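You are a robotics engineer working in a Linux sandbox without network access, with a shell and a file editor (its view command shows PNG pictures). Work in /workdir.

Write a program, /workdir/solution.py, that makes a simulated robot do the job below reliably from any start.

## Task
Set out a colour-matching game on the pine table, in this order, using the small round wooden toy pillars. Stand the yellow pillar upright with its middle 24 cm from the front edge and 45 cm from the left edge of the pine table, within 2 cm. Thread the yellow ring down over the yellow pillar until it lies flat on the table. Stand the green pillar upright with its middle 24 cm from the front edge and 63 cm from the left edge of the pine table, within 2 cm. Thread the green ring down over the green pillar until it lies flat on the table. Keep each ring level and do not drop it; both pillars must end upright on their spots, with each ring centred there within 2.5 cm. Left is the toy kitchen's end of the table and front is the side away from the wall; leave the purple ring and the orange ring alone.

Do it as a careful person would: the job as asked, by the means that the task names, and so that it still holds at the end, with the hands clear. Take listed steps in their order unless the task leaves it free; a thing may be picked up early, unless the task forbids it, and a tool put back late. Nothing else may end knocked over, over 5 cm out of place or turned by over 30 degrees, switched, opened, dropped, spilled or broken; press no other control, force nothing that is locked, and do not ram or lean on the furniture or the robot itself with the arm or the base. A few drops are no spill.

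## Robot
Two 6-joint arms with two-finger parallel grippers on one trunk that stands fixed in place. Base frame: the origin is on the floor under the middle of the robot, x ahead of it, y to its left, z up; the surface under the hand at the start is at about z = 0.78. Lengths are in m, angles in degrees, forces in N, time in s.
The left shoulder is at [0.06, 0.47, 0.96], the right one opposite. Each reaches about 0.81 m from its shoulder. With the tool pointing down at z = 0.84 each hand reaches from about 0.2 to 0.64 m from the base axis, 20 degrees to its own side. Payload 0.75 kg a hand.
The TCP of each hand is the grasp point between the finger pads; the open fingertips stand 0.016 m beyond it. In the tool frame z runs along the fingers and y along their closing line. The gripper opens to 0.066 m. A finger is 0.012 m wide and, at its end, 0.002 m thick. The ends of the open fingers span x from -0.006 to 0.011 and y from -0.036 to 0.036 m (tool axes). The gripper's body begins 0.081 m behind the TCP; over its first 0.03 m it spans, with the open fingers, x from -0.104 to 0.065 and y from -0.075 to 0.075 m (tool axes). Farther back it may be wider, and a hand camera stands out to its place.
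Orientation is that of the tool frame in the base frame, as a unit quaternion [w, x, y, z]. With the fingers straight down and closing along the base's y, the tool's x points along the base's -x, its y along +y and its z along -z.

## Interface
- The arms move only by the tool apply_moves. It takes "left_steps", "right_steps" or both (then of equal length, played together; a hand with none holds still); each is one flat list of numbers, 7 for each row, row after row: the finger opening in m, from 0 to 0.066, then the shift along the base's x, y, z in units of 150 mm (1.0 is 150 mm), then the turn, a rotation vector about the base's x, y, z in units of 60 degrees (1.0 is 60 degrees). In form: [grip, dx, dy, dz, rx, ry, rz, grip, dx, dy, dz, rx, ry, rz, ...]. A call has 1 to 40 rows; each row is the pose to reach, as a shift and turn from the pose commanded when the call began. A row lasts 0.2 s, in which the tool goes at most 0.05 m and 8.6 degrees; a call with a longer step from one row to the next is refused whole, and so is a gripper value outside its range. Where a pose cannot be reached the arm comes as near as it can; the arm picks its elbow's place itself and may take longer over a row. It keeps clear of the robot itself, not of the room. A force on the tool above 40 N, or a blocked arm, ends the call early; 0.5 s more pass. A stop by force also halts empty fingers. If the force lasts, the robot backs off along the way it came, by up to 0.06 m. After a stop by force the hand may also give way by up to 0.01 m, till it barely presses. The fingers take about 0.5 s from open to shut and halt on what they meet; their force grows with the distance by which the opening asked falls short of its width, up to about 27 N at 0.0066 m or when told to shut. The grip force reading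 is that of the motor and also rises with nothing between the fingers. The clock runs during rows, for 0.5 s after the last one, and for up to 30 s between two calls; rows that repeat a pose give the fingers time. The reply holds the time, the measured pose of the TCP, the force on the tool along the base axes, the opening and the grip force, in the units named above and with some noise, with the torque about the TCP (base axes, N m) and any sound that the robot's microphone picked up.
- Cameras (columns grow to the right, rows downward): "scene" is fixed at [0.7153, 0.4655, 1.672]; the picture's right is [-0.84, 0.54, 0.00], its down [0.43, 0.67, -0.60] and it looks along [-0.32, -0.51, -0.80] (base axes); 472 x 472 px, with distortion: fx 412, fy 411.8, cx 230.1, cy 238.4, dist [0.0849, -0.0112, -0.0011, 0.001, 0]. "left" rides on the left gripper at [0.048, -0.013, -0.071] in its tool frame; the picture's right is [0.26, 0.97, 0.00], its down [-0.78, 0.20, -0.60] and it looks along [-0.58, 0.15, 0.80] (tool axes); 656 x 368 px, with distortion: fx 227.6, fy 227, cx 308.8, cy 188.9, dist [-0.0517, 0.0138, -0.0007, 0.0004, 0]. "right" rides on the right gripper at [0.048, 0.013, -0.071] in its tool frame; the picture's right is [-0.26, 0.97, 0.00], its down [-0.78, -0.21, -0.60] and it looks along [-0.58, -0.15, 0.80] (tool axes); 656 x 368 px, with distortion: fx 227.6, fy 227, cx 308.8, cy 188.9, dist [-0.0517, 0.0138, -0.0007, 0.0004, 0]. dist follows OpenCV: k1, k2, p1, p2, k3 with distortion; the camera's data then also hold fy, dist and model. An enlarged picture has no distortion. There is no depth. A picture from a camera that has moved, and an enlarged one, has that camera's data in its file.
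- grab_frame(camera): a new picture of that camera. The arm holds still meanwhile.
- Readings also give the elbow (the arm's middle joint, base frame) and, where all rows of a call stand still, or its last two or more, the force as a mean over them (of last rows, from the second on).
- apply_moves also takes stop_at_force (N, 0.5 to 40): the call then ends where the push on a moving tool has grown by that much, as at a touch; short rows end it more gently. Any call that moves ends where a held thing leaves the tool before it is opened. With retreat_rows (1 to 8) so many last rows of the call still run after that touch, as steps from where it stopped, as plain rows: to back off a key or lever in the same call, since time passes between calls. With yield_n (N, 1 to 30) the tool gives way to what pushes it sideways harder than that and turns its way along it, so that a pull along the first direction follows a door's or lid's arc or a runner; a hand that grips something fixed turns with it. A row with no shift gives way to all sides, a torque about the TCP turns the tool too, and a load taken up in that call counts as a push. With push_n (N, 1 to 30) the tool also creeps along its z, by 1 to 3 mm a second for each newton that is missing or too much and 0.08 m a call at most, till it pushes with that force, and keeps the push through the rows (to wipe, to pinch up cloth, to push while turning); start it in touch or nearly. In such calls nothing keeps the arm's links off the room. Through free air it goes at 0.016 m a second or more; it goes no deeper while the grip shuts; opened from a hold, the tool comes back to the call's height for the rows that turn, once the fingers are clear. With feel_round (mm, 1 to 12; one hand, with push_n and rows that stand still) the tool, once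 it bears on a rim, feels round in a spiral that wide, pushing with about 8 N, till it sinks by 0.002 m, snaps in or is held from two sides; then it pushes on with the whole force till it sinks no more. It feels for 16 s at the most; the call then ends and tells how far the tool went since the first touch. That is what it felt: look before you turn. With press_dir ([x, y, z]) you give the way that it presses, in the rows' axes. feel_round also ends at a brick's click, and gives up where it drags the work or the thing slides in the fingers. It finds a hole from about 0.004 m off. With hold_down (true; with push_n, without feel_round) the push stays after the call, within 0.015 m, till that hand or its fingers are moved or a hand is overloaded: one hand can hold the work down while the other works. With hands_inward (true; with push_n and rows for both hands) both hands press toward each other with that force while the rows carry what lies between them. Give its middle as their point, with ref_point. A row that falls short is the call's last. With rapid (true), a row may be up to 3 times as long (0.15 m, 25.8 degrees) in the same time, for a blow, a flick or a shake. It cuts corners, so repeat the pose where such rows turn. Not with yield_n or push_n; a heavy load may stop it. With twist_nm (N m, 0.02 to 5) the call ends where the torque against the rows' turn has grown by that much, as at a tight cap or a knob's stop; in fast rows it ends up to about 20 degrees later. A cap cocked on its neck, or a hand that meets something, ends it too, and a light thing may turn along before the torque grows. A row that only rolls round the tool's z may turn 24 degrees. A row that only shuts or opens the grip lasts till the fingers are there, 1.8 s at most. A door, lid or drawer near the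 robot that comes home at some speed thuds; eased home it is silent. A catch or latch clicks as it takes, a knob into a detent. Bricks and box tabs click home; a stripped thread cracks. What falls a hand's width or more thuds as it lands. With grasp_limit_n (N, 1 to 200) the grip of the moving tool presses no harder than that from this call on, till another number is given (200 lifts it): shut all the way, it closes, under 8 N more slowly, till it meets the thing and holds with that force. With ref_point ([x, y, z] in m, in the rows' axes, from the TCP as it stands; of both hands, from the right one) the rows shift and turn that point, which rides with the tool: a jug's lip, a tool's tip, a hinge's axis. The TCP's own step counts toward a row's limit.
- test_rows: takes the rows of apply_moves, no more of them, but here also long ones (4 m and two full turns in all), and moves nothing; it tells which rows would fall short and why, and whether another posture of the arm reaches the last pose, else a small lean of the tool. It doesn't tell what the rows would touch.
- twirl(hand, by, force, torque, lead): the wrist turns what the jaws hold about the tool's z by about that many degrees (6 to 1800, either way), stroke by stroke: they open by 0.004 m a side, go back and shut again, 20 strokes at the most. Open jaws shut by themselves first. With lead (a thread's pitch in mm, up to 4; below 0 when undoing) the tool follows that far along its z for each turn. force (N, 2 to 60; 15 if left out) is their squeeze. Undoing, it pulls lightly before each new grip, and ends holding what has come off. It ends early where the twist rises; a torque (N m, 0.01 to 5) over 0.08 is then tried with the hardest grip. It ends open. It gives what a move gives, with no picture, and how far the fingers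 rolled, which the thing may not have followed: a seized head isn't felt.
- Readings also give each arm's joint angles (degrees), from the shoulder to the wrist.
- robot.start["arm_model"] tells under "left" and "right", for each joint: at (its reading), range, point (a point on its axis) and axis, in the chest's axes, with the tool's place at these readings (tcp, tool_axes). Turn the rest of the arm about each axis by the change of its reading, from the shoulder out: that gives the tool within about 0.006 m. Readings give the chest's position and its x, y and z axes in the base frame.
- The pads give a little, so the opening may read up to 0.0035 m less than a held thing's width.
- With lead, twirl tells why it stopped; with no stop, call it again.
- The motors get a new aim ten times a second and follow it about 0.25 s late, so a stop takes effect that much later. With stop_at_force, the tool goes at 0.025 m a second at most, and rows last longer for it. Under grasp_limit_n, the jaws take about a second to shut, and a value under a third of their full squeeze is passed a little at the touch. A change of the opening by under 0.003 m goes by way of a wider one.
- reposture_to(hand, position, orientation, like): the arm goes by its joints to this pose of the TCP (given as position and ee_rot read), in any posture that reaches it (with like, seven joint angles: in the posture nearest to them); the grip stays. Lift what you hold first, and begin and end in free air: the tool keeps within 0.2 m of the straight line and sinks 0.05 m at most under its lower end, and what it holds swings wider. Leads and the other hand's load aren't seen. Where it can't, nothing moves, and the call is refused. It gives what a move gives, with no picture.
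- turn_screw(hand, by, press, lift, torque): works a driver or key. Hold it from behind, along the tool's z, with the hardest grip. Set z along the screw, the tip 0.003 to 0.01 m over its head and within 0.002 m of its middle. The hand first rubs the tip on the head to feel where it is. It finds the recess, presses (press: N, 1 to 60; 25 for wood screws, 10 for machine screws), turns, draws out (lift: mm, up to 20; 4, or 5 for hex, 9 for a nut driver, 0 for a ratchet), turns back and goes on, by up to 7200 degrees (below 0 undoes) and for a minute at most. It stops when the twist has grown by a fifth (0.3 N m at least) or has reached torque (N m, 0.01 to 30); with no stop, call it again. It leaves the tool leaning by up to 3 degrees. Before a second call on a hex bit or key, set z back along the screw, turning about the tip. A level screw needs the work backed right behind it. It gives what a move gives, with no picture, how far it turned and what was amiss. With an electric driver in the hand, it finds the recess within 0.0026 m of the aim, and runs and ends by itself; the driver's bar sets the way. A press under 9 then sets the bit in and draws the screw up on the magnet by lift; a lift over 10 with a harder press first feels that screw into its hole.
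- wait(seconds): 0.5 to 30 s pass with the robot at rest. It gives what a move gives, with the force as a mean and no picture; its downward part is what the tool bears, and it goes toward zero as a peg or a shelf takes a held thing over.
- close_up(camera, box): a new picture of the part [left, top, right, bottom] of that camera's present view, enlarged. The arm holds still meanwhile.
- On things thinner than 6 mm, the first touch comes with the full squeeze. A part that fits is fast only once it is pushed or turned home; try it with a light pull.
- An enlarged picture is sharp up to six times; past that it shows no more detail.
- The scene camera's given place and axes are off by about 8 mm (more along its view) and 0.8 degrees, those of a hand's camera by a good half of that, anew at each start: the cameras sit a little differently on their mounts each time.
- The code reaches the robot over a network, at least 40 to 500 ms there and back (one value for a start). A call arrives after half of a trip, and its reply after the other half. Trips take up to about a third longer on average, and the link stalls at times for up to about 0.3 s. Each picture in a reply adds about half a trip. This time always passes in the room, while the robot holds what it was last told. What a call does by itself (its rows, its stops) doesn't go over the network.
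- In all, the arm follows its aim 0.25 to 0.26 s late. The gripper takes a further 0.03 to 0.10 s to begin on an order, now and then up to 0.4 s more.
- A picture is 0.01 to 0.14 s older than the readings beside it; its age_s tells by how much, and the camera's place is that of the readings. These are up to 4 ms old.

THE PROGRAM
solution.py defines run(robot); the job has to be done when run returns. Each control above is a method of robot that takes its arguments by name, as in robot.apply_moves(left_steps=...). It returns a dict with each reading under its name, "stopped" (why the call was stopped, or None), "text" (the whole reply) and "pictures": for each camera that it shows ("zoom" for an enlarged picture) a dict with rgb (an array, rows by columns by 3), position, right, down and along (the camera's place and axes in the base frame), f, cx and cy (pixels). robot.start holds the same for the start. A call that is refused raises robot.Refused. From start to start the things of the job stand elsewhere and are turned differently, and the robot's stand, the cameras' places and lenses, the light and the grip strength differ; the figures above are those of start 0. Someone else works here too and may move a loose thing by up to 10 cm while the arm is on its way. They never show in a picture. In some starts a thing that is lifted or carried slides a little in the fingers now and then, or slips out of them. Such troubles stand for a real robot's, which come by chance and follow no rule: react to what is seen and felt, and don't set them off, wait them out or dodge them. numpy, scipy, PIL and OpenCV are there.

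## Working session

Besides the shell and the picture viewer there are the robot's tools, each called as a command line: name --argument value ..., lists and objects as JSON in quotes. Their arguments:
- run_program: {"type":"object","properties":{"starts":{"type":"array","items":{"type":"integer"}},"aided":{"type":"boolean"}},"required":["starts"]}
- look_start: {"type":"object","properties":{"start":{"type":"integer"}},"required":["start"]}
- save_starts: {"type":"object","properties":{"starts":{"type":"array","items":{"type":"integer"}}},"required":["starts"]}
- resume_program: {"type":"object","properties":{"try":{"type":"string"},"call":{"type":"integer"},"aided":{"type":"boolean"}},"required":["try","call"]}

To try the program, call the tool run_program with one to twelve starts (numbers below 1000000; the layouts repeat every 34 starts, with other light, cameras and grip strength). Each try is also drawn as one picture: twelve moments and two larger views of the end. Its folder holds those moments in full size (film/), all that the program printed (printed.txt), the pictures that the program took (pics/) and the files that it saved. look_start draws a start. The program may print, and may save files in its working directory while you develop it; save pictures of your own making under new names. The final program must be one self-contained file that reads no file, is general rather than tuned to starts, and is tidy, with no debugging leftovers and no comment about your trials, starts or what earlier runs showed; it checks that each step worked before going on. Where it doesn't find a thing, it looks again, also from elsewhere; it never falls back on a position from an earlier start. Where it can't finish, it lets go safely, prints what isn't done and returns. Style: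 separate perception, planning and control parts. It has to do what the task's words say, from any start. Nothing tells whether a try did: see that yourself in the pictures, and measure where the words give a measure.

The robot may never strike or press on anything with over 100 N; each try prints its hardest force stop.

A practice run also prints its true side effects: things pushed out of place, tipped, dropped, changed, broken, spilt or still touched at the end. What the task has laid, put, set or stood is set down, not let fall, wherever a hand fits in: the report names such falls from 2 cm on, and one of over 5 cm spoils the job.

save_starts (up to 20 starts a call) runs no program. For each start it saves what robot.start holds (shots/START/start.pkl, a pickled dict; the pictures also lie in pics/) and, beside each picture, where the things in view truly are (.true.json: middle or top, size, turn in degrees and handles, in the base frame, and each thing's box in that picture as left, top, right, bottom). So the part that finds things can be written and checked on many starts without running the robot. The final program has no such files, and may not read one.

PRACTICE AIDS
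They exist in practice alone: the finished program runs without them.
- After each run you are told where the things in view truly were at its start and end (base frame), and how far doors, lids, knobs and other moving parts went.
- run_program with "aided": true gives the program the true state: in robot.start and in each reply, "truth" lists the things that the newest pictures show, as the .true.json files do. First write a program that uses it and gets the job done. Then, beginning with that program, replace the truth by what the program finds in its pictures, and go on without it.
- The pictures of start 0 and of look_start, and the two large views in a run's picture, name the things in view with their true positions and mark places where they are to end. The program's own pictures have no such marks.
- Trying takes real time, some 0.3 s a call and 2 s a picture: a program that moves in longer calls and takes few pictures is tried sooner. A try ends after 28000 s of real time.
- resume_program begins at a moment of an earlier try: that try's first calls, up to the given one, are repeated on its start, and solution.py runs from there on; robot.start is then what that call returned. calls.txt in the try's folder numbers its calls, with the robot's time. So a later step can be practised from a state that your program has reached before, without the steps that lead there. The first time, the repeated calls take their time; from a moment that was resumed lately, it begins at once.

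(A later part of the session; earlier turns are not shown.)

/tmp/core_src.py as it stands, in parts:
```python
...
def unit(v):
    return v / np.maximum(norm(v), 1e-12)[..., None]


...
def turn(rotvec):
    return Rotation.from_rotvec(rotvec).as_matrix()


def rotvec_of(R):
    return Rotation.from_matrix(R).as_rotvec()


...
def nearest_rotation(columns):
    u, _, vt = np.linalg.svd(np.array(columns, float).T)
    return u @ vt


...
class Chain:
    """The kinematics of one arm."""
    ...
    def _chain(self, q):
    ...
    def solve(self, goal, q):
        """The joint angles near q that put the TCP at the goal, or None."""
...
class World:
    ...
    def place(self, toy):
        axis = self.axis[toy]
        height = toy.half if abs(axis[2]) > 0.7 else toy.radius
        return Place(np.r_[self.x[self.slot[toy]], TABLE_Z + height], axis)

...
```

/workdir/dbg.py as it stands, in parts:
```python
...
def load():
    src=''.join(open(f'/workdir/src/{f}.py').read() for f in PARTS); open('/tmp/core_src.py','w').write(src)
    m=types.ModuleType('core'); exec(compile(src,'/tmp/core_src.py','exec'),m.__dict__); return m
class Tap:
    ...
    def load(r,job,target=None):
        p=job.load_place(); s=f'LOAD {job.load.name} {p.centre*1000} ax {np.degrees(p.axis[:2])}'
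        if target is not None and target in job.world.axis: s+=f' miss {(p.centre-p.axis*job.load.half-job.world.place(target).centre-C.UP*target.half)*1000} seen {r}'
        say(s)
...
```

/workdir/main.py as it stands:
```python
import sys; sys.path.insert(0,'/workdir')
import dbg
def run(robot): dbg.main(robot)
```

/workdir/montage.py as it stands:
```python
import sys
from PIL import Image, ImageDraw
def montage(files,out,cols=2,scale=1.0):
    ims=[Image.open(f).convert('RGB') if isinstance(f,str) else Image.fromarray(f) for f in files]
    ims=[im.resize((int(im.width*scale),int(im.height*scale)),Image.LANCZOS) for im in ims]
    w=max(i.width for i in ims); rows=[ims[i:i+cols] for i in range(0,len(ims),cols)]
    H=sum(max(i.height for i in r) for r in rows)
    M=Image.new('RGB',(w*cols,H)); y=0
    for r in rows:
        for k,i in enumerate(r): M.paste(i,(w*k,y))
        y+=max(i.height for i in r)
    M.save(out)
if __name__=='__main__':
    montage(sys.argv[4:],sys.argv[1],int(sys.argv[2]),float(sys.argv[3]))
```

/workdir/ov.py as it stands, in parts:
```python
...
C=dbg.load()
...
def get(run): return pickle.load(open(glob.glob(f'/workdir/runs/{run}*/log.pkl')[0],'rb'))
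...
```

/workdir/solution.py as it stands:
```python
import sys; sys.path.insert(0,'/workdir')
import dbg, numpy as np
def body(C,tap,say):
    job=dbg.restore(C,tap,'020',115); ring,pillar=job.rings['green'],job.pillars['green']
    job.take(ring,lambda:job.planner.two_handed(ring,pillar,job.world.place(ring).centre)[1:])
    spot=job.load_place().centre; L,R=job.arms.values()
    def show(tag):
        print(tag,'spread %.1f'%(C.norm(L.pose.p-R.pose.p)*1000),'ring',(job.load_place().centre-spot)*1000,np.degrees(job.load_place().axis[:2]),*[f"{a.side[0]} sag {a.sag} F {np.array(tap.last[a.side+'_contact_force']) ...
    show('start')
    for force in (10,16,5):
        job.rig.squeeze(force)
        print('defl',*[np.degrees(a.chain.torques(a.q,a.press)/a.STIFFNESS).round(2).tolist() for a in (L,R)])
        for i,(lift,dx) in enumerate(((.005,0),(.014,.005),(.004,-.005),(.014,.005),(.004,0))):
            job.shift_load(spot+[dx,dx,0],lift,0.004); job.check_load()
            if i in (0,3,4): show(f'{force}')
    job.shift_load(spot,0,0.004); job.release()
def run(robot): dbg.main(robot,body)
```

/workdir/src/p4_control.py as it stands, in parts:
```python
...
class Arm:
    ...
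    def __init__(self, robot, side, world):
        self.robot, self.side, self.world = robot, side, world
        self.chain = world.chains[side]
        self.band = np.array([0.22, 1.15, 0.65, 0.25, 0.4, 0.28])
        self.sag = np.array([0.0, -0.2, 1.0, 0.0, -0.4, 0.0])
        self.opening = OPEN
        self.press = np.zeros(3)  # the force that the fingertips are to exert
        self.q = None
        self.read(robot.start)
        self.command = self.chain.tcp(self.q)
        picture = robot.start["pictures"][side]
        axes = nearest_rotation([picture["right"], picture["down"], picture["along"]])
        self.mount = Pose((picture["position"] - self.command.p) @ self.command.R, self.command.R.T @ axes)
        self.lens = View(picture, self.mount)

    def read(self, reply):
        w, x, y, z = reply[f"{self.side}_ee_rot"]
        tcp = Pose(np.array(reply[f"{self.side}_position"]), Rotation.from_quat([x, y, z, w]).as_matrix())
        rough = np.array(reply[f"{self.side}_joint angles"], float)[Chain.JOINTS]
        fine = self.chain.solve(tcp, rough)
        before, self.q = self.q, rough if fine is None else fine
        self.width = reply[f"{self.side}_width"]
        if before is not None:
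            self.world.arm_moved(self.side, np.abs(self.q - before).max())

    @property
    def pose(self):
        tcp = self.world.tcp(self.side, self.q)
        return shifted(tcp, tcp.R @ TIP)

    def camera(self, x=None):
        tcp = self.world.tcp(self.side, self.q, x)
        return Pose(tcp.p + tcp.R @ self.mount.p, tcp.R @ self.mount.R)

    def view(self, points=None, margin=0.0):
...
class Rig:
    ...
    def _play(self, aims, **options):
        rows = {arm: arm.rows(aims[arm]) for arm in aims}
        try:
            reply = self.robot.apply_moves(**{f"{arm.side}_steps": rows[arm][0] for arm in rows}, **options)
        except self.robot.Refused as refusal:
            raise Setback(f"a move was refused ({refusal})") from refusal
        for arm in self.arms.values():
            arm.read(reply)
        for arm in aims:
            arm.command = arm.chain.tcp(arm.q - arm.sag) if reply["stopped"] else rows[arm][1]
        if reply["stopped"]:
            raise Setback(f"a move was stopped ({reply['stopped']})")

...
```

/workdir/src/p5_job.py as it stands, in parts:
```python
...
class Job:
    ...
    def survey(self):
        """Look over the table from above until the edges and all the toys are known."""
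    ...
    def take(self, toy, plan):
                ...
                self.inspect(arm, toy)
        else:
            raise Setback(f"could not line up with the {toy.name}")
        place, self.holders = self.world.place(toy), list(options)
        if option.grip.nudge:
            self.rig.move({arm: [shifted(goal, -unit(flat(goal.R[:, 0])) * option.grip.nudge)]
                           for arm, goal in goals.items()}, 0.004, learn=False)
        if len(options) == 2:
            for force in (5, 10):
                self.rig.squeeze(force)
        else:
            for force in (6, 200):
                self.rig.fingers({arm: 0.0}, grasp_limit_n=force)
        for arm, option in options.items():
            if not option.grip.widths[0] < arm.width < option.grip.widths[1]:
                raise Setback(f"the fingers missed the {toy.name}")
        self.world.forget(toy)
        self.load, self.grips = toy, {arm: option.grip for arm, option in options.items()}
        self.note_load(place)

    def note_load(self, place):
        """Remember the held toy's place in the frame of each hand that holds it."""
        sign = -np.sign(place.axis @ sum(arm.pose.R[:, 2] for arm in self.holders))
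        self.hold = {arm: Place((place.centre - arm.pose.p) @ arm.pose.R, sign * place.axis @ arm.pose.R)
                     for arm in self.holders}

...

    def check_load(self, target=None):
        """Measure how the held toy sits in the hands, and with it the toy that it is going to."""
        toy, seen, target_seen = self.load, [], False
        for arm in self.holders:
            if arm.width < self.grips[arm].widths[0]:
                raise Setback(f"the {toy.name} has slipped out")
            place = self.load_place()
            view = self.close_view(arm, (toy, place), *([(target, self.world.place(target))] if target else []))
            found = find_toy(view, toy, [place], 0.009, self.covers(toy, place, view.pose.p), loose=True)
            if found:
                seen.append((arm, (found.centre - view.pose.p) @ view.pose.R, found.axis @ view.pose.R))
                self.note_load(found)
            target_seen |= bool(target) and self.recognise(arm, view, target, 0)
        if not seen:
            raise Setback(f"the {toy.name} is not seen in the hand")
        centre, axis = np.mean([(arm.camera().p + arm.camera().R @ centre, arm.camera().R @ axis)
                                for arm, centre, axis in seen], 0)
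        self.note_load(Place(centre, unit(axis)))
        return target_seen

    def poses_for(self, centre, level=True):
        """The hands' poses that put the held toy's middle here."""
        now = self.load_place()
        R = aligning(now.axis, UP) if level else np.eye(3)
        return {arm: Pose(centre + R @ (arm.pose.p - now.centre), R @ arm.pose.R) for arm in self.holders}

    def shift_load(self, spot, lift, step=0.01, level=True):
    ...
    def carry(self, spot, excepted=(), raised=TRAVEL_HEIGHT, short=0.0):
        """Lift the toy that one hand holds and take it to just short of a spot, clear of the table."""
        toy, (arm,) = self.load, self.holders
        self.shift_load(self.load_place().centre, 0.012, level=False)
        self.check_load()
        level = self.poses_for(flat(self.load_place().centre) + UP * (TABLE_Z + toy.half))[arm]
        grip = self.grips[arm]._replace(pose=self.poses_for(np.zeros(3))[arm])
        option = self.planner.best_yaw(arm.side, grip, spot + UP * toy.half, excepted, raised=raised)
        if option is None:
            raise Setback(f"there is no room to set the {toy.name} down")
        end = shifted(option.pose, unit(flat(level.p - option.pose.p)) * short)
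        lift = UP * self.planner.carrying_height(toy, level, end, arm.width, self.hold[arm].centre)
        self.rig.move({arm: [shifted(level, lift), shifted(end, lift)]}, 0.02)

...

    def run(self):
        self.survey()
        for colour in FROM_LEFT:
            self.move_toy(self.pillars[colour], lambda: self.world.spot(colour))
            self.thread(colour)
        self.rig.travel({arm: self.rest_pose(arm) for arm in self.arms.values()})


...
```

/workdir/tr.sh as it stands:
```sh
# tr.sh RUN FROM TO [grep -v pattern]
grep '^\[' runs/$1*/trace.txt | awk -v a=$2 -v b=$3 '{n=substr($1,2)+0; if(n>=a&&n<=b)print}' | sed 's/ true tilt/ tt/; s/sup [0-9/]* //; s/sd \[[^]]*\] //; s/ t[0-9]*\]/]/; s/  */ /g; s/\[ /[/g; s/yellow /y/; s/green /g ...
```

```bash
cd /workdir; bash tr.sh 022 18 70 'see\|==' | sed 's/ w 6[0-9.]*//g'; python3 ov.py 022 2 0.9 36 37
```

```text
[18] move l [405.7 -22.6 794.5] e [-0.6 -0. -3.5] r 0.6 F [-1 10 -1] | r [406.2 -95.9 797.7] e [-0.9 0.4 -0.5] r 0.9 F [0 -7 0]
[20] LOAD gring [406.1 -59.3 796.7] ax [0.3 4.4]
[21] move l [411.3 -17.6 804.1] e [0.1 -0.1 -0.8] r 0.4 F [-10 18 -1] | r [411.6 -90.8 804.6] e [0.2 0. 0.7] r 0.3 F [2 -7 0]
[23] LOAD gring [412.6 -54.7 807. ] ax [-0. 1.4]
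[24] move l [401.1 -27.6 794.2] e [0.6 -1.3 2.4] r 0.4 F [3 6 1] | r [401.5 -100.7 794.4] e [0.2 -0.6 -0.1] r 0.3 F [5 -6 -3]
[26] LOAD gring [402.7 -65.6 798.2] ax [-0. -2.7]
[27] move l [411.4 -18.1 803.7] e [-0.4 0.8 -9.3] r 0.7 F [14 -7 -5] | r [411.3 -90.5 804.8] e [-0.2 1.4 0.1] r 0.4 F [-5 -11 -1]
[29] LOAD gring [412.2 -53.8 802.3] ax [0.2 9. ]
[30] move l [406.2 -22.4 794.9] e [-0.2 -2.2 7.5] r 0.8 F [-11 19 0] | r [406.2 -94.9 794. ] e [-0.9 -1.1 -1.3] r 0.7 F [-1 -8 -3]
[32] LOAD gring [407. -61.1 800.4] ax [0.1 -8.1]
[33] move l [405.9 -24.5 802.4] e [1. -1.5 2.2] r 0.3 F [-8 24 0] | r [405.4 -96. 792.8] e [1. -0.3 0.3] r 0.2 F [-2 -14 -1]
[34] move l [406.3 -23.6 795.9] e [3.3 0. -4.4] r 0.3 F [14 -3 -2] | r [405.7 -94.8 794.2] e [2.1 -0.6 -1.7] r 0.7 F [1 -12 -3]
[36] LOAD gring [410.1 -60. 795. ] ax [-0. 1.4]
[37] move l [411.8 -18.2 804.4] e [0.4 1.8 -0.5] r 0.4 F [4 8 -3] | r [410.1 -90. 803.6] e [0.2 1.7 1.6] r 0.3 F [-3 -15 -4]
[39] LOAD gring [412.6 -53.1 807.6] ax [0.2 1.9]
[40] move l [401.9 -27.9 794.6] e [-0.3 -1.8 1.5] r 0.3 F [7 4 -1] | r [400. -99.8 793.4] e [-0.6 -0.7 0.2] r 0.0 F [2 -11 -4]
[42] LOAD gring [401.9 -65.8 797.9] ax [-0. -1.3]
[43] move l [412. -18.6 804.3] e [0.3 -0.3 -1.1] r 0.4 F [12 1 -1] | r [409.9 -89.4 803.5] e [0.7 -1.1 -0.4] r 0.4 F [-1 -16 1]
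[45] LOAD gring [412.8 -55.3 806.2] ax [-0.1 0.7]
[46] move l [406.8 -23.2 794.5] e [-0.1 1. 0.3] r 0.1 F [-6 19 -3] | r [405.1 -94.8 793.5] e [0.2 1.3 1.9] r 0.3 F [2 -11 -2]
[48] LOAD gring [407.4 -58.7 798.1] ax [0. 1.]
[49] move l [406.7 -22.2 794.8] e [-0.8 0.5 0.1] r 0.2 F [11 -8 -3] | r [405.3 -93.5 795.3] e [-1.2 0.1 -0.6] r 0.4 F [-3 -5 -2]
[50] move l [406.9 -23. 795.8] e [-2.7 0.5 1.2] r 0.4 F [-6 10 -3] | r [405.1 -94.7 794.4] e [-2. 0.3 -0.5] r 0.8 F [-2 -2 -3]
[52] LOAD gring [404.9 -59.1 798.4] ax [-0.2 -2. ]
[53] move l [411.7 -18.1 804.3] e [-1. -0.3 -0.7] r 0.2 F [7 -5 -2] | r [410.6 -90.1 803.7] e [-1. -0.3 -1.3] r 0.4 F [-2 -4 -2]
[55] LOAD gring [411.3 -54.9 805.8] ax [0.1 -0.3]
[56] move l [401.8 -28.1 794.6] e [0.6 1.5 -1.5] r 0.5 F [0 3 -4] | r [400.7 -100.2 793.9] e [0.9 1.6 0.7] r 0.4 F [5 1 -2]
[58] LOAD gring [403.1 -63.3 796.5] ax [0.1 2.3]
[59] move l [411.6 -17.9 805. ] e [1.5 -2.7 6.9] r 1.1 F [10 -6 1] | r [410.8 -89.8 803.7] e [0.7 -2. -1.7] r 0.5 F [6 -1 -3]
[61] LOAD gring [413.3 -56.7 809.6] ax [-0.3 -8.4]
[62] move l [407.2 -23.6 794. ] e [-0.4 1.7 -1.4] r 0.4 F [-2 6 -2] | r [405.5 -95.5 794.6] e [-0.8 1.5 0.6] r 0.4 F [1 -3 -2]
[64] LOAD gring [406.9 -58.2 796.5] ax [0.1 2.6]
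[65] move l [407.2 -23.3 790.8] e [0.5 -0.5 0.9] r 0.1 F [5 -1 -1] | r [405.1 -95.4 790.1] e [0.2 -0.3 1. ] r 0.2 F [-3 -3 -3]
[65] put gring
[66] move l [407.7 -23.7 791.7] e [-0.5 0.4 -0.2] r 0.2 F [-1 2 -1] | r [405.3 -95.8 791.1] e [-0.3 -0.3 -0.1] r 0.0 F [8 5 -2]
[67] move l [406.8 -6.2 822.9] e [-2.3 -0.4 -0.3] r 0.7 F [-6 5 -2] | r [405.3 -116.9 822.6] e [0.3 0.3 2. ] r 0.5 F [4 1 0]
[68] move l [404.1 18.8 870. ] e [-0.7 1.2 0.7] r 0.4 F [1 -1 0] | r [406. -146.4 870. ] e [1.1 1. 1.1] r 0.2 F [3 0 1]Traceback (most recent call last):
  File "/workdir/ov.py", line 19, in <module>
    log,fits=get(sys.argv[1]); montage([over(log,fits,int(i.rstrip('r')),i[-1]!='r') for i in sys.argv[4:]],'view/m.png',int(sys.argv[2]),float(sys.argv[3]))
                                        ~~~~^^^^^^^^^^^^^^^^^^^^^^^^^^^^^^^^^^^^^^^^
  File "/workdir/ov.py", line 9, in over
    pic=list(log[i][2]['pictures'].values())[0]; im=pic['rgb'].copy()
        ~~~~~~~~~~~~~~~~~~~~~~~~~~~~~~~~~~~~^^^
IndexError: list index out of range
```

View /workdir/view/m.png

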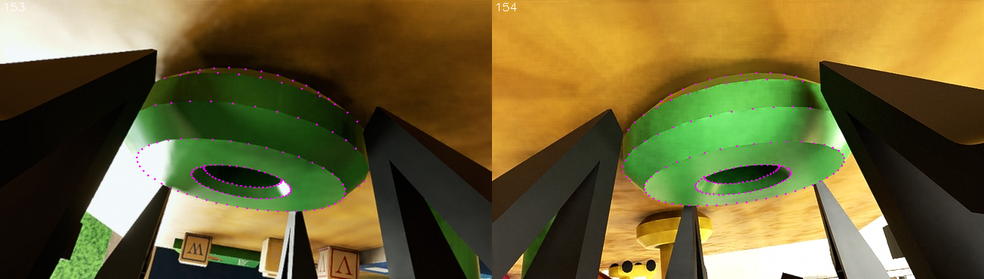

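```bash
cd /workdir; cat > k2.py <<'E'
from ov import *
from scipy.spatial.transform import Rotation
np.set_printoptions(precision=2,floatmode='fixed',sign=' ')
def series(run,side):
    """per move: q before, aims of all rows, q after"""
    log,_=get(run); st=log[0][2]; ch=C.Chain(st,side)
    def pose(r):
        w,x,y,z=r[side+'_ee_rot']; return C.Pose(np.array(r[side+'_position']),Rotation.from_quat([x,y,z,w]).as_matrix())
    def qof(r): return ch.solve(pose(r),np.array(r[side+'_joint angles'])[C.Chain.JOINTS])
    cmd=pose(st); q=qof(st); out=[]
    if run in RES:
        d=pickle.loads(pickle.load(open(glob.glob(f'runs/{RES[run][0]}*/snaps.pkl')[0],'rb'))[RES[run][1]]); cmd=C.Pose(*d['arms'][side]['command']); q=qof(get(RES[run][0])[0][RES[run][1]][2])
    for i,(n,k,r) in enumerate(log):
        if n!='apply_moves': continue
        if r['stopped']: break
        q2=qof(r)
        if side+'_steps' in k:
            rows=np.reshape(k[side+'_steps'],(-1,7)); P=[C.Pose(cmd.p+row[1:4]*.15,C.turn(np.radians(row[4:]*60))@cmd.R) for row in rows]; cmd=P[-1]
            A=[];a=q
            for p in P: a=ch.solve(p,a); A.append(a)
            out.append((i,q,np.array(A),q2,r[side+'_contact_force'],r[side+'_torque']))
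        q=q2
    return ch,out
RES={'021':('020',115),'022':('020',115)}
if __name__=='__main__':
    ch,S=series(sys.argv[1],sys.argv[2])
    for i,q,A,q2,F,T in S:
        if int(sys.argv[3])<=i<=int(sys.argv[4]) and len(A)>2: print(i,len(A),'dq',q2-q,'push',A[-2]-q2,'rest',A[-1]-q2)
E
python3 k2.py 022 left 18 65
```

```text
Traceback (most recent call last):
  File "/workdir/k2.py", line 26, in <module>
    ch,S=series(sys.argv[1],sys.argv[2])
         ~~~~~~^^^^^^^^^^^^^^^^^^^^^^^^^
  File "/workdir/k2.py", line 12, in series
    d=pickle.loads(pickle.load(open(glob.glob(f'runs/{RES[run][0]}*/snaps.pkl')[0],'rb'))[RES[run][1]]); cmd=C.Pose(*d['arms'][side]['command']); q=qof(get(RES[run][0])[0][RES[run][1]][2])
                                                                                                                                                    ~~~^^^^^^^^^^^^^^^^^^^^^^^^^^^^^^^^^^^^^
  File "/workdir/k2.py", line 9, in qof
    def qof(r): return ch.solve(pose(r),np.array(r[side+'_joint angles'])[C.Chain.JOINTS])
                                ~~~~^^^
  File "/workdir/k2.py", line 8, in pose
    w,x,y,z=r[side+'_ee_rot']; return C.Pose(np.array(r[side+'_position']),Rotation.from_quat([x,y,z,w]).as_matrix())
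            ~^^^^^^^^^^^^^^^^
KeyError: 'left_ee_rot'
```

```bash
cd /workdir; sed -i 's/q=qof(get(RES\[run\]\[0\])\[0\]\[RES\[run\]\[1\]\]\[2\])/q=qof([e[2] for e in get(RES[run][0])[0][:RES[run][1]+1] if e[0]=="apply_moves"][-1])/' k2.py; python3 k2.py 022 left 18 65; python3 -c "
from ov import *
log,_=get('020');print(log[115][0],list(log[115][2].keys()))"
```

```text
18 5 dq [ 0.02 -0.12  0.24  0.78  0.02 -0.01] push [ 1.22 -2.20 -0.33 -0.54 -1.02  1.54] rest [ 1.15 -1.16 -0.79 -0.70 -1.38  1.41]
21 7 dq [ 0.31 -0.10 -4.11 -7.88  5.47  7.58] push [ 1.20 -2.08 -1.56 -0.61 -0.70  1.32] rest [ 1.12 -0.99 -1.12 -0.55 -1.10  1.16]
24 8 dq [ 1.86  1.44 -1.76 -1.99  0.27  3.18] push [ 1.21  0.20 -1.35 -0.87 -0.85  1.47] rest [ 1.14 -0.89 -0.86 -0.79 -1.33  1.34]
27 8 dq [-2.07 -0.94  3.04  3.90 -2.26 -5.18] push [ 0.95 -2.95 -0.33 -0.05 -1.26  0.95] rest [ 1.03 -1.84 -0.81 -0.16 -0.77  1.10]
30 7 dq [  3.02   2.94  -9.94 -11.82  10.67  12.38] push [ 1.13  0.49 -1.63 -0.91 -0.66  1.27] rest [ 1.03 -0.75 -1.13 -0.71 -1.08  1.08]
33 4 dq [-0.02  0.04 -0.46  0.08  0.19 -0.06] push [ 1.57 -1.03 -0.94  0.18 -1.80  1.27] rest [ 1.57 -1.03 -0.94  0.18 -1.80  1.27]
34 6 dq [ -2.25  -2.20   9.59  11.09 -11.49 -11.39] push [ 1.72 -3.19 -0.26  0.14 -1.49  1.77] rest [ 1.82 -1.81 -0.82 -0.12 -1.04  1.95]
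37 7 dq [-0.44 -1.24 -0.81 -2.29  3.23  1.92] push [ 1.88 -3.12 -1.53 -0.25 -1.17  1.89] rest [ 1.95 -1.61 -0.87 -0.01 -1.60  1.82]
40 8 dq [ 2.22  1.92 -2.58 -2.81  0.74  3.96] push [ 1.85 -0.15 -1.28 -0.61 -1.33  2.04] rest [ 1.80 -1.66 -0.63 -0.37 -1.70  1.96]
43 8 dq [-1.82 -1.52  1.84  1.74 -0.66 -2.72] push [ 1.71 -3.15 -0.24  0.44 -1.47  1.33] rest [ 1.76 -1.63 -0.88  0.14 -1.11  1.46]
46 6 dq [ 0.84  0.93 -0.29 -0.82 -0.29  1.31] push [ 1.88  0.03 -1.65 -0.32 -1.68  1.70] rest [ 1.81 -1.51 -1.01  0.05 -1.37  1.49]
49 4 dq [ 0.02 -0.06  0.05 -0.04  0.22  0.08] push [ 0.93 -1.29 -0.64 -1.38 -0.64  1.45] rest [ 0.93 -1.29 -0.64 -1.38 -0.64  1.45]
50 4 dq [ 0.48  0.28 -1.42 -1.88  1.87  2.02] push [ 0.82  0.52 -1.48 -1.50 -0.52  1.26] rest [ 0.74 -1.05 -0.80 -1.14 -0.84  1.06]
53 7 dq [-1.30 -1.10  1.40  2.63 -1.00 -2.80] push [ 0.59 -2.71 -0.22 -0.68 -0.71  0.69] rest [ 0.64 -1.10 -0.92 -1.00 -0.45  0.82]
56 7 dq [ 1.28  1.20 -0.13 -0.10 -1.39  1.24] push [ 0.86  0.31 -0.74 -0.53 -1.04  0.75] rest [ 0.78 -1.30 -0.74 -0.87 -0.82  0.56]
59 8 dq [-0.69 -0.73 -3.13 -3.33  4.68  1.51] push [ 0.58 -2.48 -0.86 -1.06 -0.87  1.32] rest [ 0.68 -0.90 -0.19 -0.68 -1.13  1.19]
62 8 dq [ -1.52  -1.25   9.63  14.36 -11.28 -13.40] push [ 0.74 -2.44 -0.27 -0.80 -0.97  0.96] rest [ 0.84 -0.92 -0.86 -1.15 -0.76  1.17]
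65 5 dq [ 0.72  1.05 -2.93 -4.92  2.45  4.98] push [ 0.89  0.56 -1.05 -1.26 -0.77  1.14] rest [ 0.81 -0.96 -0.51 -0.95 -0.97  0.94]
close_up ['stopped', 'text', '1.98 times; it has an f, cx and cy of its own', 'truth', 'pictures']
```

```bash
cd /workdir; cat > k3.py <<'E'
from k2 import *
import pickle
data={}
for run in sys.argv[1:]:
    for side in ('left','right'):
        ch,S=series(run,side); rows=[]
        for i,q,A,q2,F,T in S:
            if len(A)<4: continue
            d=np.sign(A[-2]-A[-1])*(np.abs(A[-2]-A[-1])>0.03)
            rows.append((i,q,q2,A[-2],A[-1],d,A[:-3]))
        data[run,side]=rows
pickle.dump(data,open('k3.pkl','wb'))
E
python3 k3.py 013 015 016 017 018 019 020; cat > k4.py <<'E'
from k2 import *
data=pickle.load(open('k3.pkl','rb')); st=get('013')[0][0][2]; CH={s:C.Chain(st,s) for s in ('left','right')}
def grav(ch,q):
    p,ax,pt=ch._chain(q); wrist=pt[4]; 
    masses=[(pt[2],2),(wrist,3),(p.p,6),(p.p+p.R[:,0]*.05,6)]
    G=[np.array([np.cross(ax[j],m-pt[j])@[0,0,-1.]*(j<n) for j in range(6)]) for m,n in masses]; G[3]=G[3]-G[2]
    return np.array(G).T
keys=[k for k in data if len(data[k])>12]
for j in range(6):
    X=[];Y=[];K=[]
    for ki,k in enumerate(keys):
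        ch=CH[k[1]]
        for i,q,q2,push,rest,d,A in data[k]:
            if d[j]==0 or (q2-q)[j]*d[j]<0.25: continue
            g=grav(ch,q2)[j]; p,ax,pt=ch._chain(q2); J=np.c_[np.cross(ax,p.p-pt),ax]; Ji=np.degrees(np.linalg.inv(J.T))[j]
            off=np.zeros((len(keys),6)); off[ki]=np.r_[Ji[:3]*1e-3,np.radians(Ji[3:]@p.R)]
            X.append((d[j],g,off.ravel(),ki,(q2-q)[j])); Y.append(push[j]-q2[j])
    Y=np.array(Y); d=np.array([x[0] for x in X]); g=np.array([x[1] for x in X]); off=np.array([x[2] for x in X]); one=np.eye(len(keys))[[x[3] for x in X]]; dq=np.array([x[4] for x in X])
    gs=np.abs(g@[.5,1,.6,0])
    for name,M in (('d+const',np.c_[d,one]),('+grav',np.c_[d,d*gs,g,one]),('+off',np.c_[d,d*gs,g,one,off]),('+dq',np.c_[d,d*gs,g,d*np.tanh(np.abs(dq)/2),one,off])):
        w=np.linalg.solve(M.T@M+1e-3*np.eye(M.shape[1]),M.T@Y); print(j,len(Y),name,'sd %.3f'%(Y-M@w).std(),w[:7])
E
python3 k4.py
```

```text
0 125 d+const sd 0.309 [ 0.13  0.12  0.13  0.19  0.14  0.14  0.42]
0 125 +grav sd 0.309 [ 0.13  0.00  0.00  0.00  0.00  0.00  0.12]
0 125 +off sd 0.086 [ 0.11  0.00  0.00  0.00  0.00  0.00 -0.05]
0 125 +dq sd 0.085 [ 0.15  0.00  0.00  0.00  0.00  0.00 -0.05]
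1 232 d+const sd 0.356 [ 1.11 -0.15  0.12 -0.18 -0.16  0.19 -0.38]
1 232 +grav sd 0.243 [ 0.43  0.88  5.81 -2.83 -4.73 -8.24  1.89]
1 232 +off sd 0.147 [ 0.45  0.90 -1.65  3.54 -3.95 -4.18  0.40]
1 232 +dq sd 0.145 [ 0.38  0.92 -1.99  4.15 -4.03 -4.20  0.07]
2 280 d+const sd 0.598 [ 0.49 -0.96 -0.61 -0.78 -0.80 -0.77 -0.86]
2 280 +grav sd 0.532 [ 0.29  0.37  0.00 14.06 -4.81 30.15 -1.85]
2 280 +off sd 0.195 [ 0.24  0.44  0.00 -0.04 -1.99  5.80  1.00]
2 280 +dq sd 0.194 [ 0.24  0.39  0.00 -0.30 -1.90  5.69  0.04]
3 179 d+const sd 0.532 [ 0.13 -0.40  0.32 -0.19 -0.14  0.03 -0.88]
3 179 +grav sd 0.437 [  0.11   2.24   0.00   0.00 -18.55 -39.82  -0.77]
3 179 +off sd 0.132 [ 0.08 -1.60  0.00  0.00 -3.05  0.81 -0.09]
3 179 +dq sd 0.130 [ 0.04 -1.72  0.00  0.00 -1.29  1.04  0.11]
4 268 d+const sd 0.709 [ 0.20  0.29 -0.29  0.14  0.22  0.07  0.08]
4 268 +grav sd 0.489 [  0.12   1.04   0.00   0.00   9.10 -28.62  -1.26]
4 268 +off sd 0.155 [ 0.17 -1.64  0.00  0.00 -1.36 -0.63 -1.77]
4 268 +dq sd 0.155 [ 0.18 -1.72  0.00  0.00 -1.45 -0.64 -0.01]
5 190 d+const sd 0.526 [ 0.06  0.39 -0.14  0.15  0.14  0.15  0.81]
5 190 +grav sd 0.520 [  0.07  -0.04   0.00   0.00   0.02 -23.30   0.36]
5 190 +off sd 0.189 [ 0.07 -0.03  0.00  0.00 -0.00  1.57  0.12]
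5 190 +dq sd 0.186 [ 0.01 -0.03  0.00  0.00 -0.00  1.04  0.10]
```

```bash
cd /workdir; cat > k5.py <<'E'
from k2 import *
data=pickle.load(open('k3.pkl','rb')); st=get('013')[0][0][2]; CH={s:C.Chain(st,s) for s in ('left','right')}
def grav(ch,q):
    p,ax,pt=ch._chain(q); wrist=pt[4]; 
    masses=[(pt[2],2),(wrist,3),(p.p,6),(p.p+p.R[:,0]*.05,6)]
    G=[np.array([np.cross(ax[j],m-pt[j])@[0,0,-1.]*(j<n) for j in range(6)]) for m,n in masses]; G[3]=G[3]-G[2]
    return np.array(G).T
segs=[]
for k in data:
    r=data[k]
    if len(r)>25: segs+=[(k,r[i:i+90]) for i in range(0,len(r)-20,90)]
for mode in ('tool','base','joint','tool+joint'):
    X=[];Y=[];JJ=[]
    for ki,(k,rows) in enumerate(segs):
        ch=CH[k[1]]
        for i,q,q2,push,rest,d,A in rows:
            p,ax,pt=ch._chain(q2); J=np.c_[np.cross(ax,p.p-pt),ax]; Ji=np.degrees(np.linalg.inv(J.T)); G=grav(ch,q2)
            for j in range(6):
                if d[j]==0 or (q2-q)[j]*d[j]<0.25: continue
                g=G[j]; gs=abs(g@[.5,1,.6,0]); own=np.zeros((6,6)); own[j]=np.r_[d[j],d[j]*gs,g]
                off=np.zeros((len(segs),12))
                if mode!='joint': off[ki,:6]=np.r_[Ji[j,:3]*1e-3,np.radians(Ji[j,3:]@(p.R if 'tool' in mode else np.eye(3)))]
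                if 'joint' in mode: off[ki,6+j]=1
                X.append(np.r_[own.ravel(),off.ravel()]); Y.append(push[j]-q2[j]); JJ.append(j)
    X=np.array(X);Y=np.array(Y);JJ=np.array(JJ); w=np.linalg.solve(X.T@X+1e-3*np.eye(X.shape[1]),X.T@Y); r=Y-X@w
    print(mode,[round(r[JJ==j].std(),3) for j in range(6)])
    if mode in('tool',):
        print(w[:36].reshape(6,6))
        for s,o in zip(segs,w[36:].reshape(-1,12)): print(s[0],s[1][0][0],o[:6])
E
python3 k5.py; python3 -c "
from ov import *
st=get('020')[0][0][2]; print(st['left_position'],st['left_ee_rot'],st['right_position'],st['right_ee_rot']); print(get('020')[0][1][1]['left_steps'][:7])"
```

```text
tool [np.float64(0.126), np.float64(0.16), np.float64(0.214), np.float64(0.153), np.float64(0.174), np.float64(0.221)]
[[ 0.11  0.00  0.00  0.00  0.00  0.00]
 [ 0.40  0.94 -1.53 -1.86 -0.36 -0.05]
 [ 0.23  0.47  0.00 -0.90 -0.68 -0.08]
 [ 0.09 -0.79  0.00  0.00 -4.38 -2.12]
 [ 0.18 -2.18  0.00  0.00 -0.12  0.36]
 [ 0.06 -0.03  0.00  0.00 -0.04  3.43]]
('013', 'left') 1 [ 0.12 -0.28 -6.46 -0.64  0.83 -0.00]
('015', 'left') 1 [-0.06 -0.50 -7.29 -0.79  0.78  0.05]
('016', 'left') 1 [-0.19 -0.59 -6.36 -0.64  0.74 -0.04]
('019', 'left') 1 [-0.32 -0.59 -6.00 -0.73  0.75  0.05]
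('019', 'right') 1 [ -0.43   0.28 -10.16   1.08   0.85  -0.09]
('020', 'left') 1 [ 0.00 -0.43 -6.58 -0.73  0.74  0.07]
('020', 'right') 1 [  0.25  -0.42 -10.09   1.12   0.86   0.01]
base [np.float64(0.238), np.float64(0.216), np.float64(0.33), np.float64(0.38), np.float64(0.444), np.float64(0.461)]
joint [np.float64(0.293), np.float64(0.245), np.float64(0.536), np.float64(0.43), np.float64(0.47), np.float64(0.509)]
tool+joint [np.float64(0.123), np.float64(0.159), np.float64(0.209), np.float64(0.147), np.float64(0.171), np.float64(0.215)]
[0.3487, 0.2305, 1.0779] [-0.004, -0.001, 1.0, 0.003] [0.3441, -0.0832, 1.022] [-0.004, -0.001, 1.0, -0.005]
[0.066, 0.010745435533979775, -0.008906204882462484, 0.02594752268840021, -0.004254212787559715, -0.0051328516180955495, -6.897855986882262e-06]
```

```bash
cd /workdir; python3 - <<'E'
p='src/p4_control.py'; s=open(p).read()
s=s.replace('''    def read(self, reply):
        w, x, y, z = reply[f"{self.side}_ee_rot"]
        tcp = Pose(np.array(reply[f"{self.side}_position"]), Rotation.from_quat([x, y, z, w]).as_matrix())
''','''    def read(self, reply):
        w, x, y, z = reply[f"{self.side}_ee_rot"]
        tcp = Pose(np.array(reply[f"{self.side}_position"]), Rotation.from_quat([x, y, z, w]).as_matrix())
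''')
s=s.replace('''    @property
    def pose(self):''','''    def anchor(self):
        """Command the present pose outright, so that the pose that rows start from is known."""
        self.command = self.chain.tcp(self.q)
        orientation = np.roll(Rotation.from_matrix(self.command.R).as_quat(), 1)
        self.read(self.robot.reposture_to(hand=self.side, position=self.command.p.tolist(),
                                          orientation=orientation.tolist(), like=np.insert(self.q, 2, 0).tolist()))

    @property
    def pose(self):''')
s=s.replace("self.sag = np.array([0.0, -0.2, 1.0, 0.0, -0.4, 0.0])","self.sag = np.array([0.0, 0.7, 0.4, 0.0, 0.0, 0.0])")
s=s.replace("self.band = np.array([0.22, 1.15, 0.65, 0.25, 0.4, 0.28])","self.band = np.array([0.12, 1.15, 0.5, 0.12, 0.2, 0.08])")
s=s.replace("arm.command = arm.chain.tcp(arm.q - arm.sag) if","arm.command = arm.chain.tcp(arm.q) if")
open(p,'w').write(s)
p='src/p5_job.py'; s=open(p).read()
old=s[s.index("    def note_load(self"):s.index("    def check_load(")]
new='''    def grip_frame(self):
        """The pose of the hand that holds the load, or of the middle between two such hands."""
        if len(self.holders) == 1:
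            return self.holders[0].pose
        a, b = (arm.pose for arm in self.holders)
        across, closing = unit(a.p - b.p), unit(a.R[:, 1] - b.R[:, 1])
        return Pose((a.p + b.p) / 2, nearest_rotation([across, closing, np.cross(across, closing)]))

    def note_load(self, place):
        frame = self.grip_frame()
        self.hold = Place((place.centre - frame.p) @ frame.R, place.axis @ frame.R)

    def load_place(self):
        frame = self.grip_frame()
        return Place(frame.p + frame.R @ self.hold.centre, frame.R @ self.hold.axis)

'''
s=s.replace(old,new)
s=s.replace("self.hold[arm].centre","self.hold.centre")
s=s.replace('''        return {arm: Pose(centre + R @ (arm.pose.p - now.centre), R @ arm.pose.R) for arm in self.holders}
''','''        swing = R
        if len(self.holders) == 2:  # the ring pivots on the fingertips, so the hands need only roll
            across = self.grip_frame().R[:, 0]
            swing = turn(across * (rotvec_of(R) @ across))
        return {arm: Pose(centre + R @ (arm.pose.p - now.centre), swing @ arm.pose.R) for arm in self.holders}
''')
s=s.replace("        self.note_load(place)\n\n    def grip_frame","        self.note_load(place._replace(axis=place.axis * -np.sign(place.axis @ arm.pose.R[:, 2])))\n\n    def grip_frame")
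s=s.replace("for force in (5, 10):","for force in (5, 9):")
s=s.replace('''    def run(self):
        self.survey()''','''    def run(self):
        for arm in self.arms.values():
            arm.anchor()
        self.survey()''')
open(p,'w').write(s)
p='k2.py'; s=open(p).read()
s=s.replace("        if n!='apply_moves': continue","""        if n=='reposture_to' and k['hand']==side:
            w,x,y,z=k['orientation']; cmd=C.Pose(np.array(k['position']),Rotation.from_quat([x,y,z,w]).as_matrix()); q=qof(r)
        if n!='apply_moves': continue""")
open(p,'w').write(s)
E
cp main.py solution.py
```

```text
(no output)
```

run_program --starts '[0,4,9]' --aided true

```text
start 0: the program ran to its end; ended at 113 s after 99 calls; force stops 0; side effects: stack ring is still touched; picture: runs/023_start0/film.png
truly, at the start (base frame, m): toy pillar middle [0.379, 0.08, 0.81], turned 107.0 degrees; pine table top [0.47, -0.245, 0.78], turned -90.0 degrees; stacking ring middle [0.391, 0.235, 0.793], turned 44.0 degrees; toy pillar middle [0.396, 0.027, 0.81], turned -36.0 degrees; stacking ring middle [0.368, -0.092, 0.793], turned 45.0 degrees; letter block X middle [0.486, -0.35, 0.799], turned -90.0 degrees; letter block V middle [0.555, -0.333, 0.799], turned -90.0 degrees; letter block W middle [0.386, -0.43, 0.799], turned -90.0 degrees; board book middle [0.646, -0.3, 0.788], turned -90.0 degrees; letter block Y middle [0.506, -0.43, 0.799], turned -90.0 degrees
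truly, at the end (base frame, m): toy pillar middle [0.481, 0.108, 0.81], turned 107.0 degrees; pine table top [0.47, -0.245, 0.78], turned -90.0 degrees; stacking ring middle [0.479, 0.108, 0.858], turned 30.0 degrees; toy pillar middle [0.396, 0.027, 0.81], turned -36.0 degrees; stacking ring middle [0.368, -0.092, 0.793], turned 45.0 degrees; letter block W middle [0.386, -0.43, 0.799], turned -90.0 degrees; letter block X middle [0.486, -0.35, 0.799], turned -90.0 degrees; letter block Y middle [0.506, -0.43, 0.799], turned -90.0 degrees; board book middle [0.426, -0.56, 0.788], turned -84.0 degrees; letter block A middle [0.779, 0.014, 0.803], turned -87.0 degrees; letter block V middle [0.555, -0.333, 0.799], turned -90.0 degrees; letter block E middle [0.779, -0.047, 0.803], turned -95.0 degrees; toy van middle [0.741, 0.341, 0.802], turned -110.0 degrees; letter block I middle [0.779, -0.105, 0.803], turned -92.0 degrees; letter block B middle [0.837, 0.013, 0.803], turned -87.0 degrees; wax crayon middle [0.6, -0.52, 0.786], turned -87.0 degrees
nto
    raise Setback(f"the {ring.name} would not go over its pillar")
core.Setback: the yellow ring would not go over its pillar

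calls 100 time 112.5 cpu 16

start 4: the program ran to its end; ended at 381 s after 255 calls; force stops 0; side effects: stack ring is still touched; picture: runs/023_start4/film.png
truly, at the start (base frame, m): toy pillar middle [0.353, 0.044, 0.81], turned -158.0 degrees; pine table top [0.47, -0.295, 0.78], turned -90.0 degrees; stacking ring middle [0.317, 0.257, 0.793], turned 90.0 degrees; toy pillar middle [0.34, -0.031, 0.81], turned 39.0 degrees; stacking ring middle [0.28, -0.136, 0.793], turned -96.0 degrees; letter block X middle [0.447, -0.4, 0.799], turned -90.0 degrees
truly, at the end (base frame, m): toy pillar middle [0.48, 0.059, 0.81], turned -147.0 degrees; pine table top [0.47, -0.295, 0.78], turned -90.0 degrees; stacking ring middle [0.481, 0.059, 0.793], turned 89.0 degrees; toy pillar middle [0.481, -0.108, 0.81], turned -8.0 degrees; stacking ring middle [0.481, -0.107, 0.853], turned -115.0 degrees; letter block V middle [0.516, -0.383, 0.799], turned -90.0 degrees; board book middle [0.607, -0.35, 0.788], turned -90.0 degrees; letter block X middle [0.447, -0.4, 0.799], turned -90.0 degrees; letter block I middle [0.779, -0.156, 0.803], turned -92.0 degrees; letter block E middle [0.779, -0.097, 0.803], turned -95.0 degrees; letter block M middle [0.779, -0.209, 0.803], turned -90.0 degrees; letter block A middle [0.779, -0.036, 0.803], turned -87.0 degrees; letter block R middle [0.779, -0.268, 0.803], turned -96.0 degrees; letter block Y middle [0.467, -0.48, 0.799], turned -90.0 degrees; letter block J middle [0.837, -0.153, 0.803], turned -83.0 degrees; letter block F middle [0.837, -0.094, 0.803], turned -83.0 degrees
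onto
    raise Setback(f"the {ring.name} would not go over its pillar")
core.Setback: the green ring would not go over its pillar

calls 256 time 379.1 cpu 30

start 9: the program ran to its end; ended at 59 s after 43 calls; force stops 0; side effects: none; picture: runs/023_start9/film.png
truly, at the start (base frame, m): toy pillar middle [0.36, 0.069, 0.81], turned 94.0 degrees; pine table top [0.47, -0.245, 0.78], turned -90.0 degrees; stacking ring middle [0.35, 0.222, 0.793], turned -109.0 degrees; toy pillar middle [0.365, 0.015, 0.81], turned -134.0 degrees; stacking ring middle [0.306, -0.166, 0.793], turned -47.0 degrees; letter block X middle [0.453, -0.35, 0.799], turned -90.0 degrees; letter block V middle [0.522, -0.333, 0.799], turned -90.0 degrees; letter block W middle [0.353, -0.43, 0.799], turned -90.0 degrees; board book middle [0.613, -0.3, 0.788], turned -90.0 degrees; letter block Y middle [0.473, -0.43, 0.799], turned -90.0 degrees
truly, at the end (base frame, m): toy pillar middle [0.476, 0.108, 0.81], turned 109.0 degrees; pine table top [0.47, -0.245, 0.78], turned -90.0 degrees; stacking ring middle [0.39, 0.153, 0.793], turned -110.0 degrees; toy pillar middle [0.365, 0.015, 0.81], turned -134.0 degrees; stacking ring middle [0.306, -0.166, 0.793], turned -47.0 degrees; letter block W middle [0.353, -0.43, 0.799], turned -90.0 degrees; letter block X middle [0.453, -0.35, 0.799], turned -90.0 degrees; letter block Y middle [0.473, -0.43, 0.799], turned -90.0 degrees; board book middle [0.393, -0.56, 0.788], turned -84.0 degrees; letter block V middle [0.522, -0.333, 0.799], turned -90.0 degrees; wax crayon middle [0.6, -0.52, 0.786], turned -87.0 degrees; board book middle [0.613, -0.3, 0.788], turned -90.0 degrees; wax crayon middle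 [0.59, -0.55, 0.786], turned -92.0 degrees; wax crayon middle [0.58, -0.58, 0.786], turned -83.0 degrees; wax crayon middle [0.57, -0.61, 0.786], turned -87.0 degrees; toy car middle [0.679, 0.46, 0.802], turned -60.0 degrees
 line 1099, in inspect
    raise Setback(f"the {toy.name} is not where it was")
core.Setback: the yellow ring is not where it was

calls 44 time 58.2 cpu 7
```

```bash
cd /workdir; sed -i 's#runs/$1\*/#runs/$1*/#' tr.sh; bash tr.sh 023_start0 50 75 'see yring' | sed 's/ w 6[0-9.]*//g'; echo; bash tr.sh 023_start9 34 44; grep '==' runs/023_start4/trace.txt | tr '\n' ' '
```

```text
[50] move l [438.9 176.8 856.9] e [1.6 0.1 -3.2] r 0.2 F [6 -5 -2]
[51] LOAD yring [450.7 168.5 859.7] ax [-0.1 -0.3]
[52] move l [480.9 120.6 855.9] e [-1.1 1.4 2. ] r 0.2 F [-8 6 -3]
[53] MISS ypillar
[53] LOAD yring [490. 113.5 864. ] ax [0.1 0.1] miss [-1.1 1.3 11. ] seen False
[54] move l [480.9 120.6 852.9] e [0.2 0.4 -0.6] r 0.2 F [-9 8 -4]
[55] MISS ypillar
[55] LOAD yring [491.3 112.5 858.4] ax [-0. -0.2] miss [0.2 0.4 5.4] seen False
[56] move l [480.9 120.6 849.9] e [-0.3 -1. -0.2] r 0.3 F [12 -11 1]
[57] see ypillar [489.6 113.5 809.4] ax [0.1 0.5] hue 0.65 sh 1.00 d [-1.5 1.3 -0.6] err [10. 4. -1.] tt 0
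[57] LOAD yring [491.3 110.4 857.4] ax [-0.3 0.3] miss [0.4 -2. 4.4] seen True
[58] move l [480.8 120.8 852.9] e [0.2 -0.1 -1.4] r 0.1 F [6 -4 -2]
[59] see ypillar [490.9 112.3 810.3] ax [0.1 0. ] hue 0.58 sh 1.00 d [-0. -0. 0.3] err [11. 3. 0.] tt 0
[59] LOAD yring [491.1 112.3 857.5] ax [-0.1 -0. ] miss [0.2 -0.1 4.5] seen True
[60] move l [480.8 120.8 849.9] e [-0.8 -0.2 -1. ] r 0.5 F [2 -3 -1]
[61] see ypillar [490.3 113. 810.8] ax [0.2 0.1] hue 0.46 sh 1.00 d [-0.7 0.7 0.8] err [10. 4. 1.] tt 0
[61] LOAD yring [490.1 111.9 854.9] ax [0.1 -0.1] miss [-0.9 -0.5 1.9] seen True
[62] move l [480.9 121. 849.9] e [0.2 0. -0.1] r 0.3 F [0 0 -2]
[63] see ypillar [490. 112.8 811.3] ax [0.2 -0. ] hue 0.56 sh 1.00 d [-1. 0.4 1.3] err [10. 4. 1.] tt 0
[63] LOAD yring [491.3 112.5 855.6] ax [0. -0.3] miss [0.3 0.2 2.6] seen True
[64] move l [480.9 120.9 840.9] e [1.6 -0.4 6.2] r 0.4 F [-12 9 -2]
[65] see ypillar [490.5 112.7 810.8] ax [0.2 0.2] hue 0.56 sh 1.00 d [-0.5 0.4 0.8] err [10. 4. 1.] tt 0
[65] LOAD yring [492.5 112. 853. ] ax [-0.2 0.2] miss [1.5 -0.5 0. ] seen True
[66] move l [480.9 120.9 855.9] e [1.5 -0.6 -2.2] r 0.3 F [9 -9 0]
[67] MISS ypillar
[67] LOAD yring [492.5 111.8 859.8] ax [0.2 -0. ] miss [1.5 -0.6 6.8] seen False
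[68] move l [480.9 120.9 852.9] e [-0.6 0.2 -1.5] r 0.2 F [-2 1 -1]
[69] see ypillar [490.9 112.3 809.8] ax [-0.1 -0. ] hue 0.58 sh 1.00 d [-0.1 -0.1 -0.2] err [11. 3. -0.] tt 0
[69] LOAD yring [490.6 112.7 857.6] ax [0.1 0.2] miss [-0.4 0.2 4.6] seen True
[70] move l [480.8 120.9 849.9] e [0.8 1.1 -2. ] r 0.3 F [8 -6 -1]
[71] see ypillar [491.1 112.5 810.1] ax [0.1 0.2] hue 0.45 sh 1.00 d [0.2 0.1 0.1] err [11. 3. 0.] tt 0
[71] LOAD yring [491.6 113.3 853.9] ax [0. -0.3] miss [0.6 1. 0.9] seen True
[72] move l [480.9 121. 849.9] e [-0.7 0.8 -3. ] r 0.2 F [16 -14 -1]
[73] see ypillar [490.9 112.3 810.2] ax [-0. -0.4] hue 0.43 sh 1.00 d [-0.1 -0.1 0.2] err [11. 3. 0.] tt 0
[73] LOAD yring [490.4 113.3 852.8] ax [0.1 -0.2] miss [-0.7 1. -0.2] seen True
[74] move l [480.9 120.9 849.9] e [-0.7 -0.7 1.9] r 0.3 F [-10 8 -5]
[75] see ypillar [490.8 112.9 810.1] ax [-0.1 -0.2] hue 0.58 sh 1.00 d [-0.2 0.5 0.1] err [11. 4. 0.] tt 0
[75] LOAD yring [490.3 111.5 858. ] ax [0. 0.3] miss [-0.6 -1. 5. ] seen True

[34] fingers [('left', 0.0536, 0.1)]
[35] move l [475.8 113.4 833.7] e [0.6 -0.6 -5.8] r 0.5 w 53.6 F [12 -10 -1]
[36] move l [468.3 120.6 870. ] e [0.8 0.6 1.3] r 0.2 w 53.6 F [11 -10 0]
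[37] see ypillar [480.8 107.6 809.9] ax [-0.2 0.1] hue 0.59 sh 0.80 d [-0.6 -0.3 -0.1] err [5. -0. -0.] tt 0
[37] == take yring
[38] move l [331.1 246.9 870. ] e [-2.1 -1.8 1.5] r 0.9 w 66.0 F [-2 0 -3] | r [300. -399.6 1000. ] e [0.6 -1. -2.5] r 0.8 w 66.0 F [4 3 1]
[39] see yring [354.9 219.9 791.9] ax [0.7 1. ] hue 0.68 sh 0.70 d [-1.4 -1.8 -1.1] err [5. -2. -1.] tt 0
[39] see ypillar [478.8 106.4 811.3] ax [0.8 -1.1] hue 0.57 sh 0.62 d [-2.3 -1.5 1.3] err [3. -2. 1.] tt 0
[40] move l [334.6 242.5 821. ] e [1.4 1.5 4.3] r 0.1 w 66.0 F [-5 4 -1]
[41] move l [334.6 242.5 821. ] e [-0.4 0.8 -0.5] r 0.1 w 66.0 F [-2 0 -2]
[42] MISS yring
[43] see ypillar [479.6 110. 810.3] ax [1.6 -0.4] hue 0.50 sh 0.65 d [-1.1 2.3 0.3] err [4. 2. 0.] tt 0
[43] SETBACK the yring is not where it was
[2 t2] == survey [16 t22] == take yellow pillar [33 t52] == carry [36 t58] == set_down [42 t68] == release [46 t73] == take yellow ring [57 t92] == carry [60 t99] == lower_onto yellow pillar [104 t163] == release [108 t168] == take green pillar [116 t185] == carry [119 t191] == set_down [125 t202] == release [129 t207] == take green ring [144 t232] == carry [147 t238] == set_down [152 t246] == release [156 t251] == take green ring [180 t287] == lower_onto green pillar 
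```

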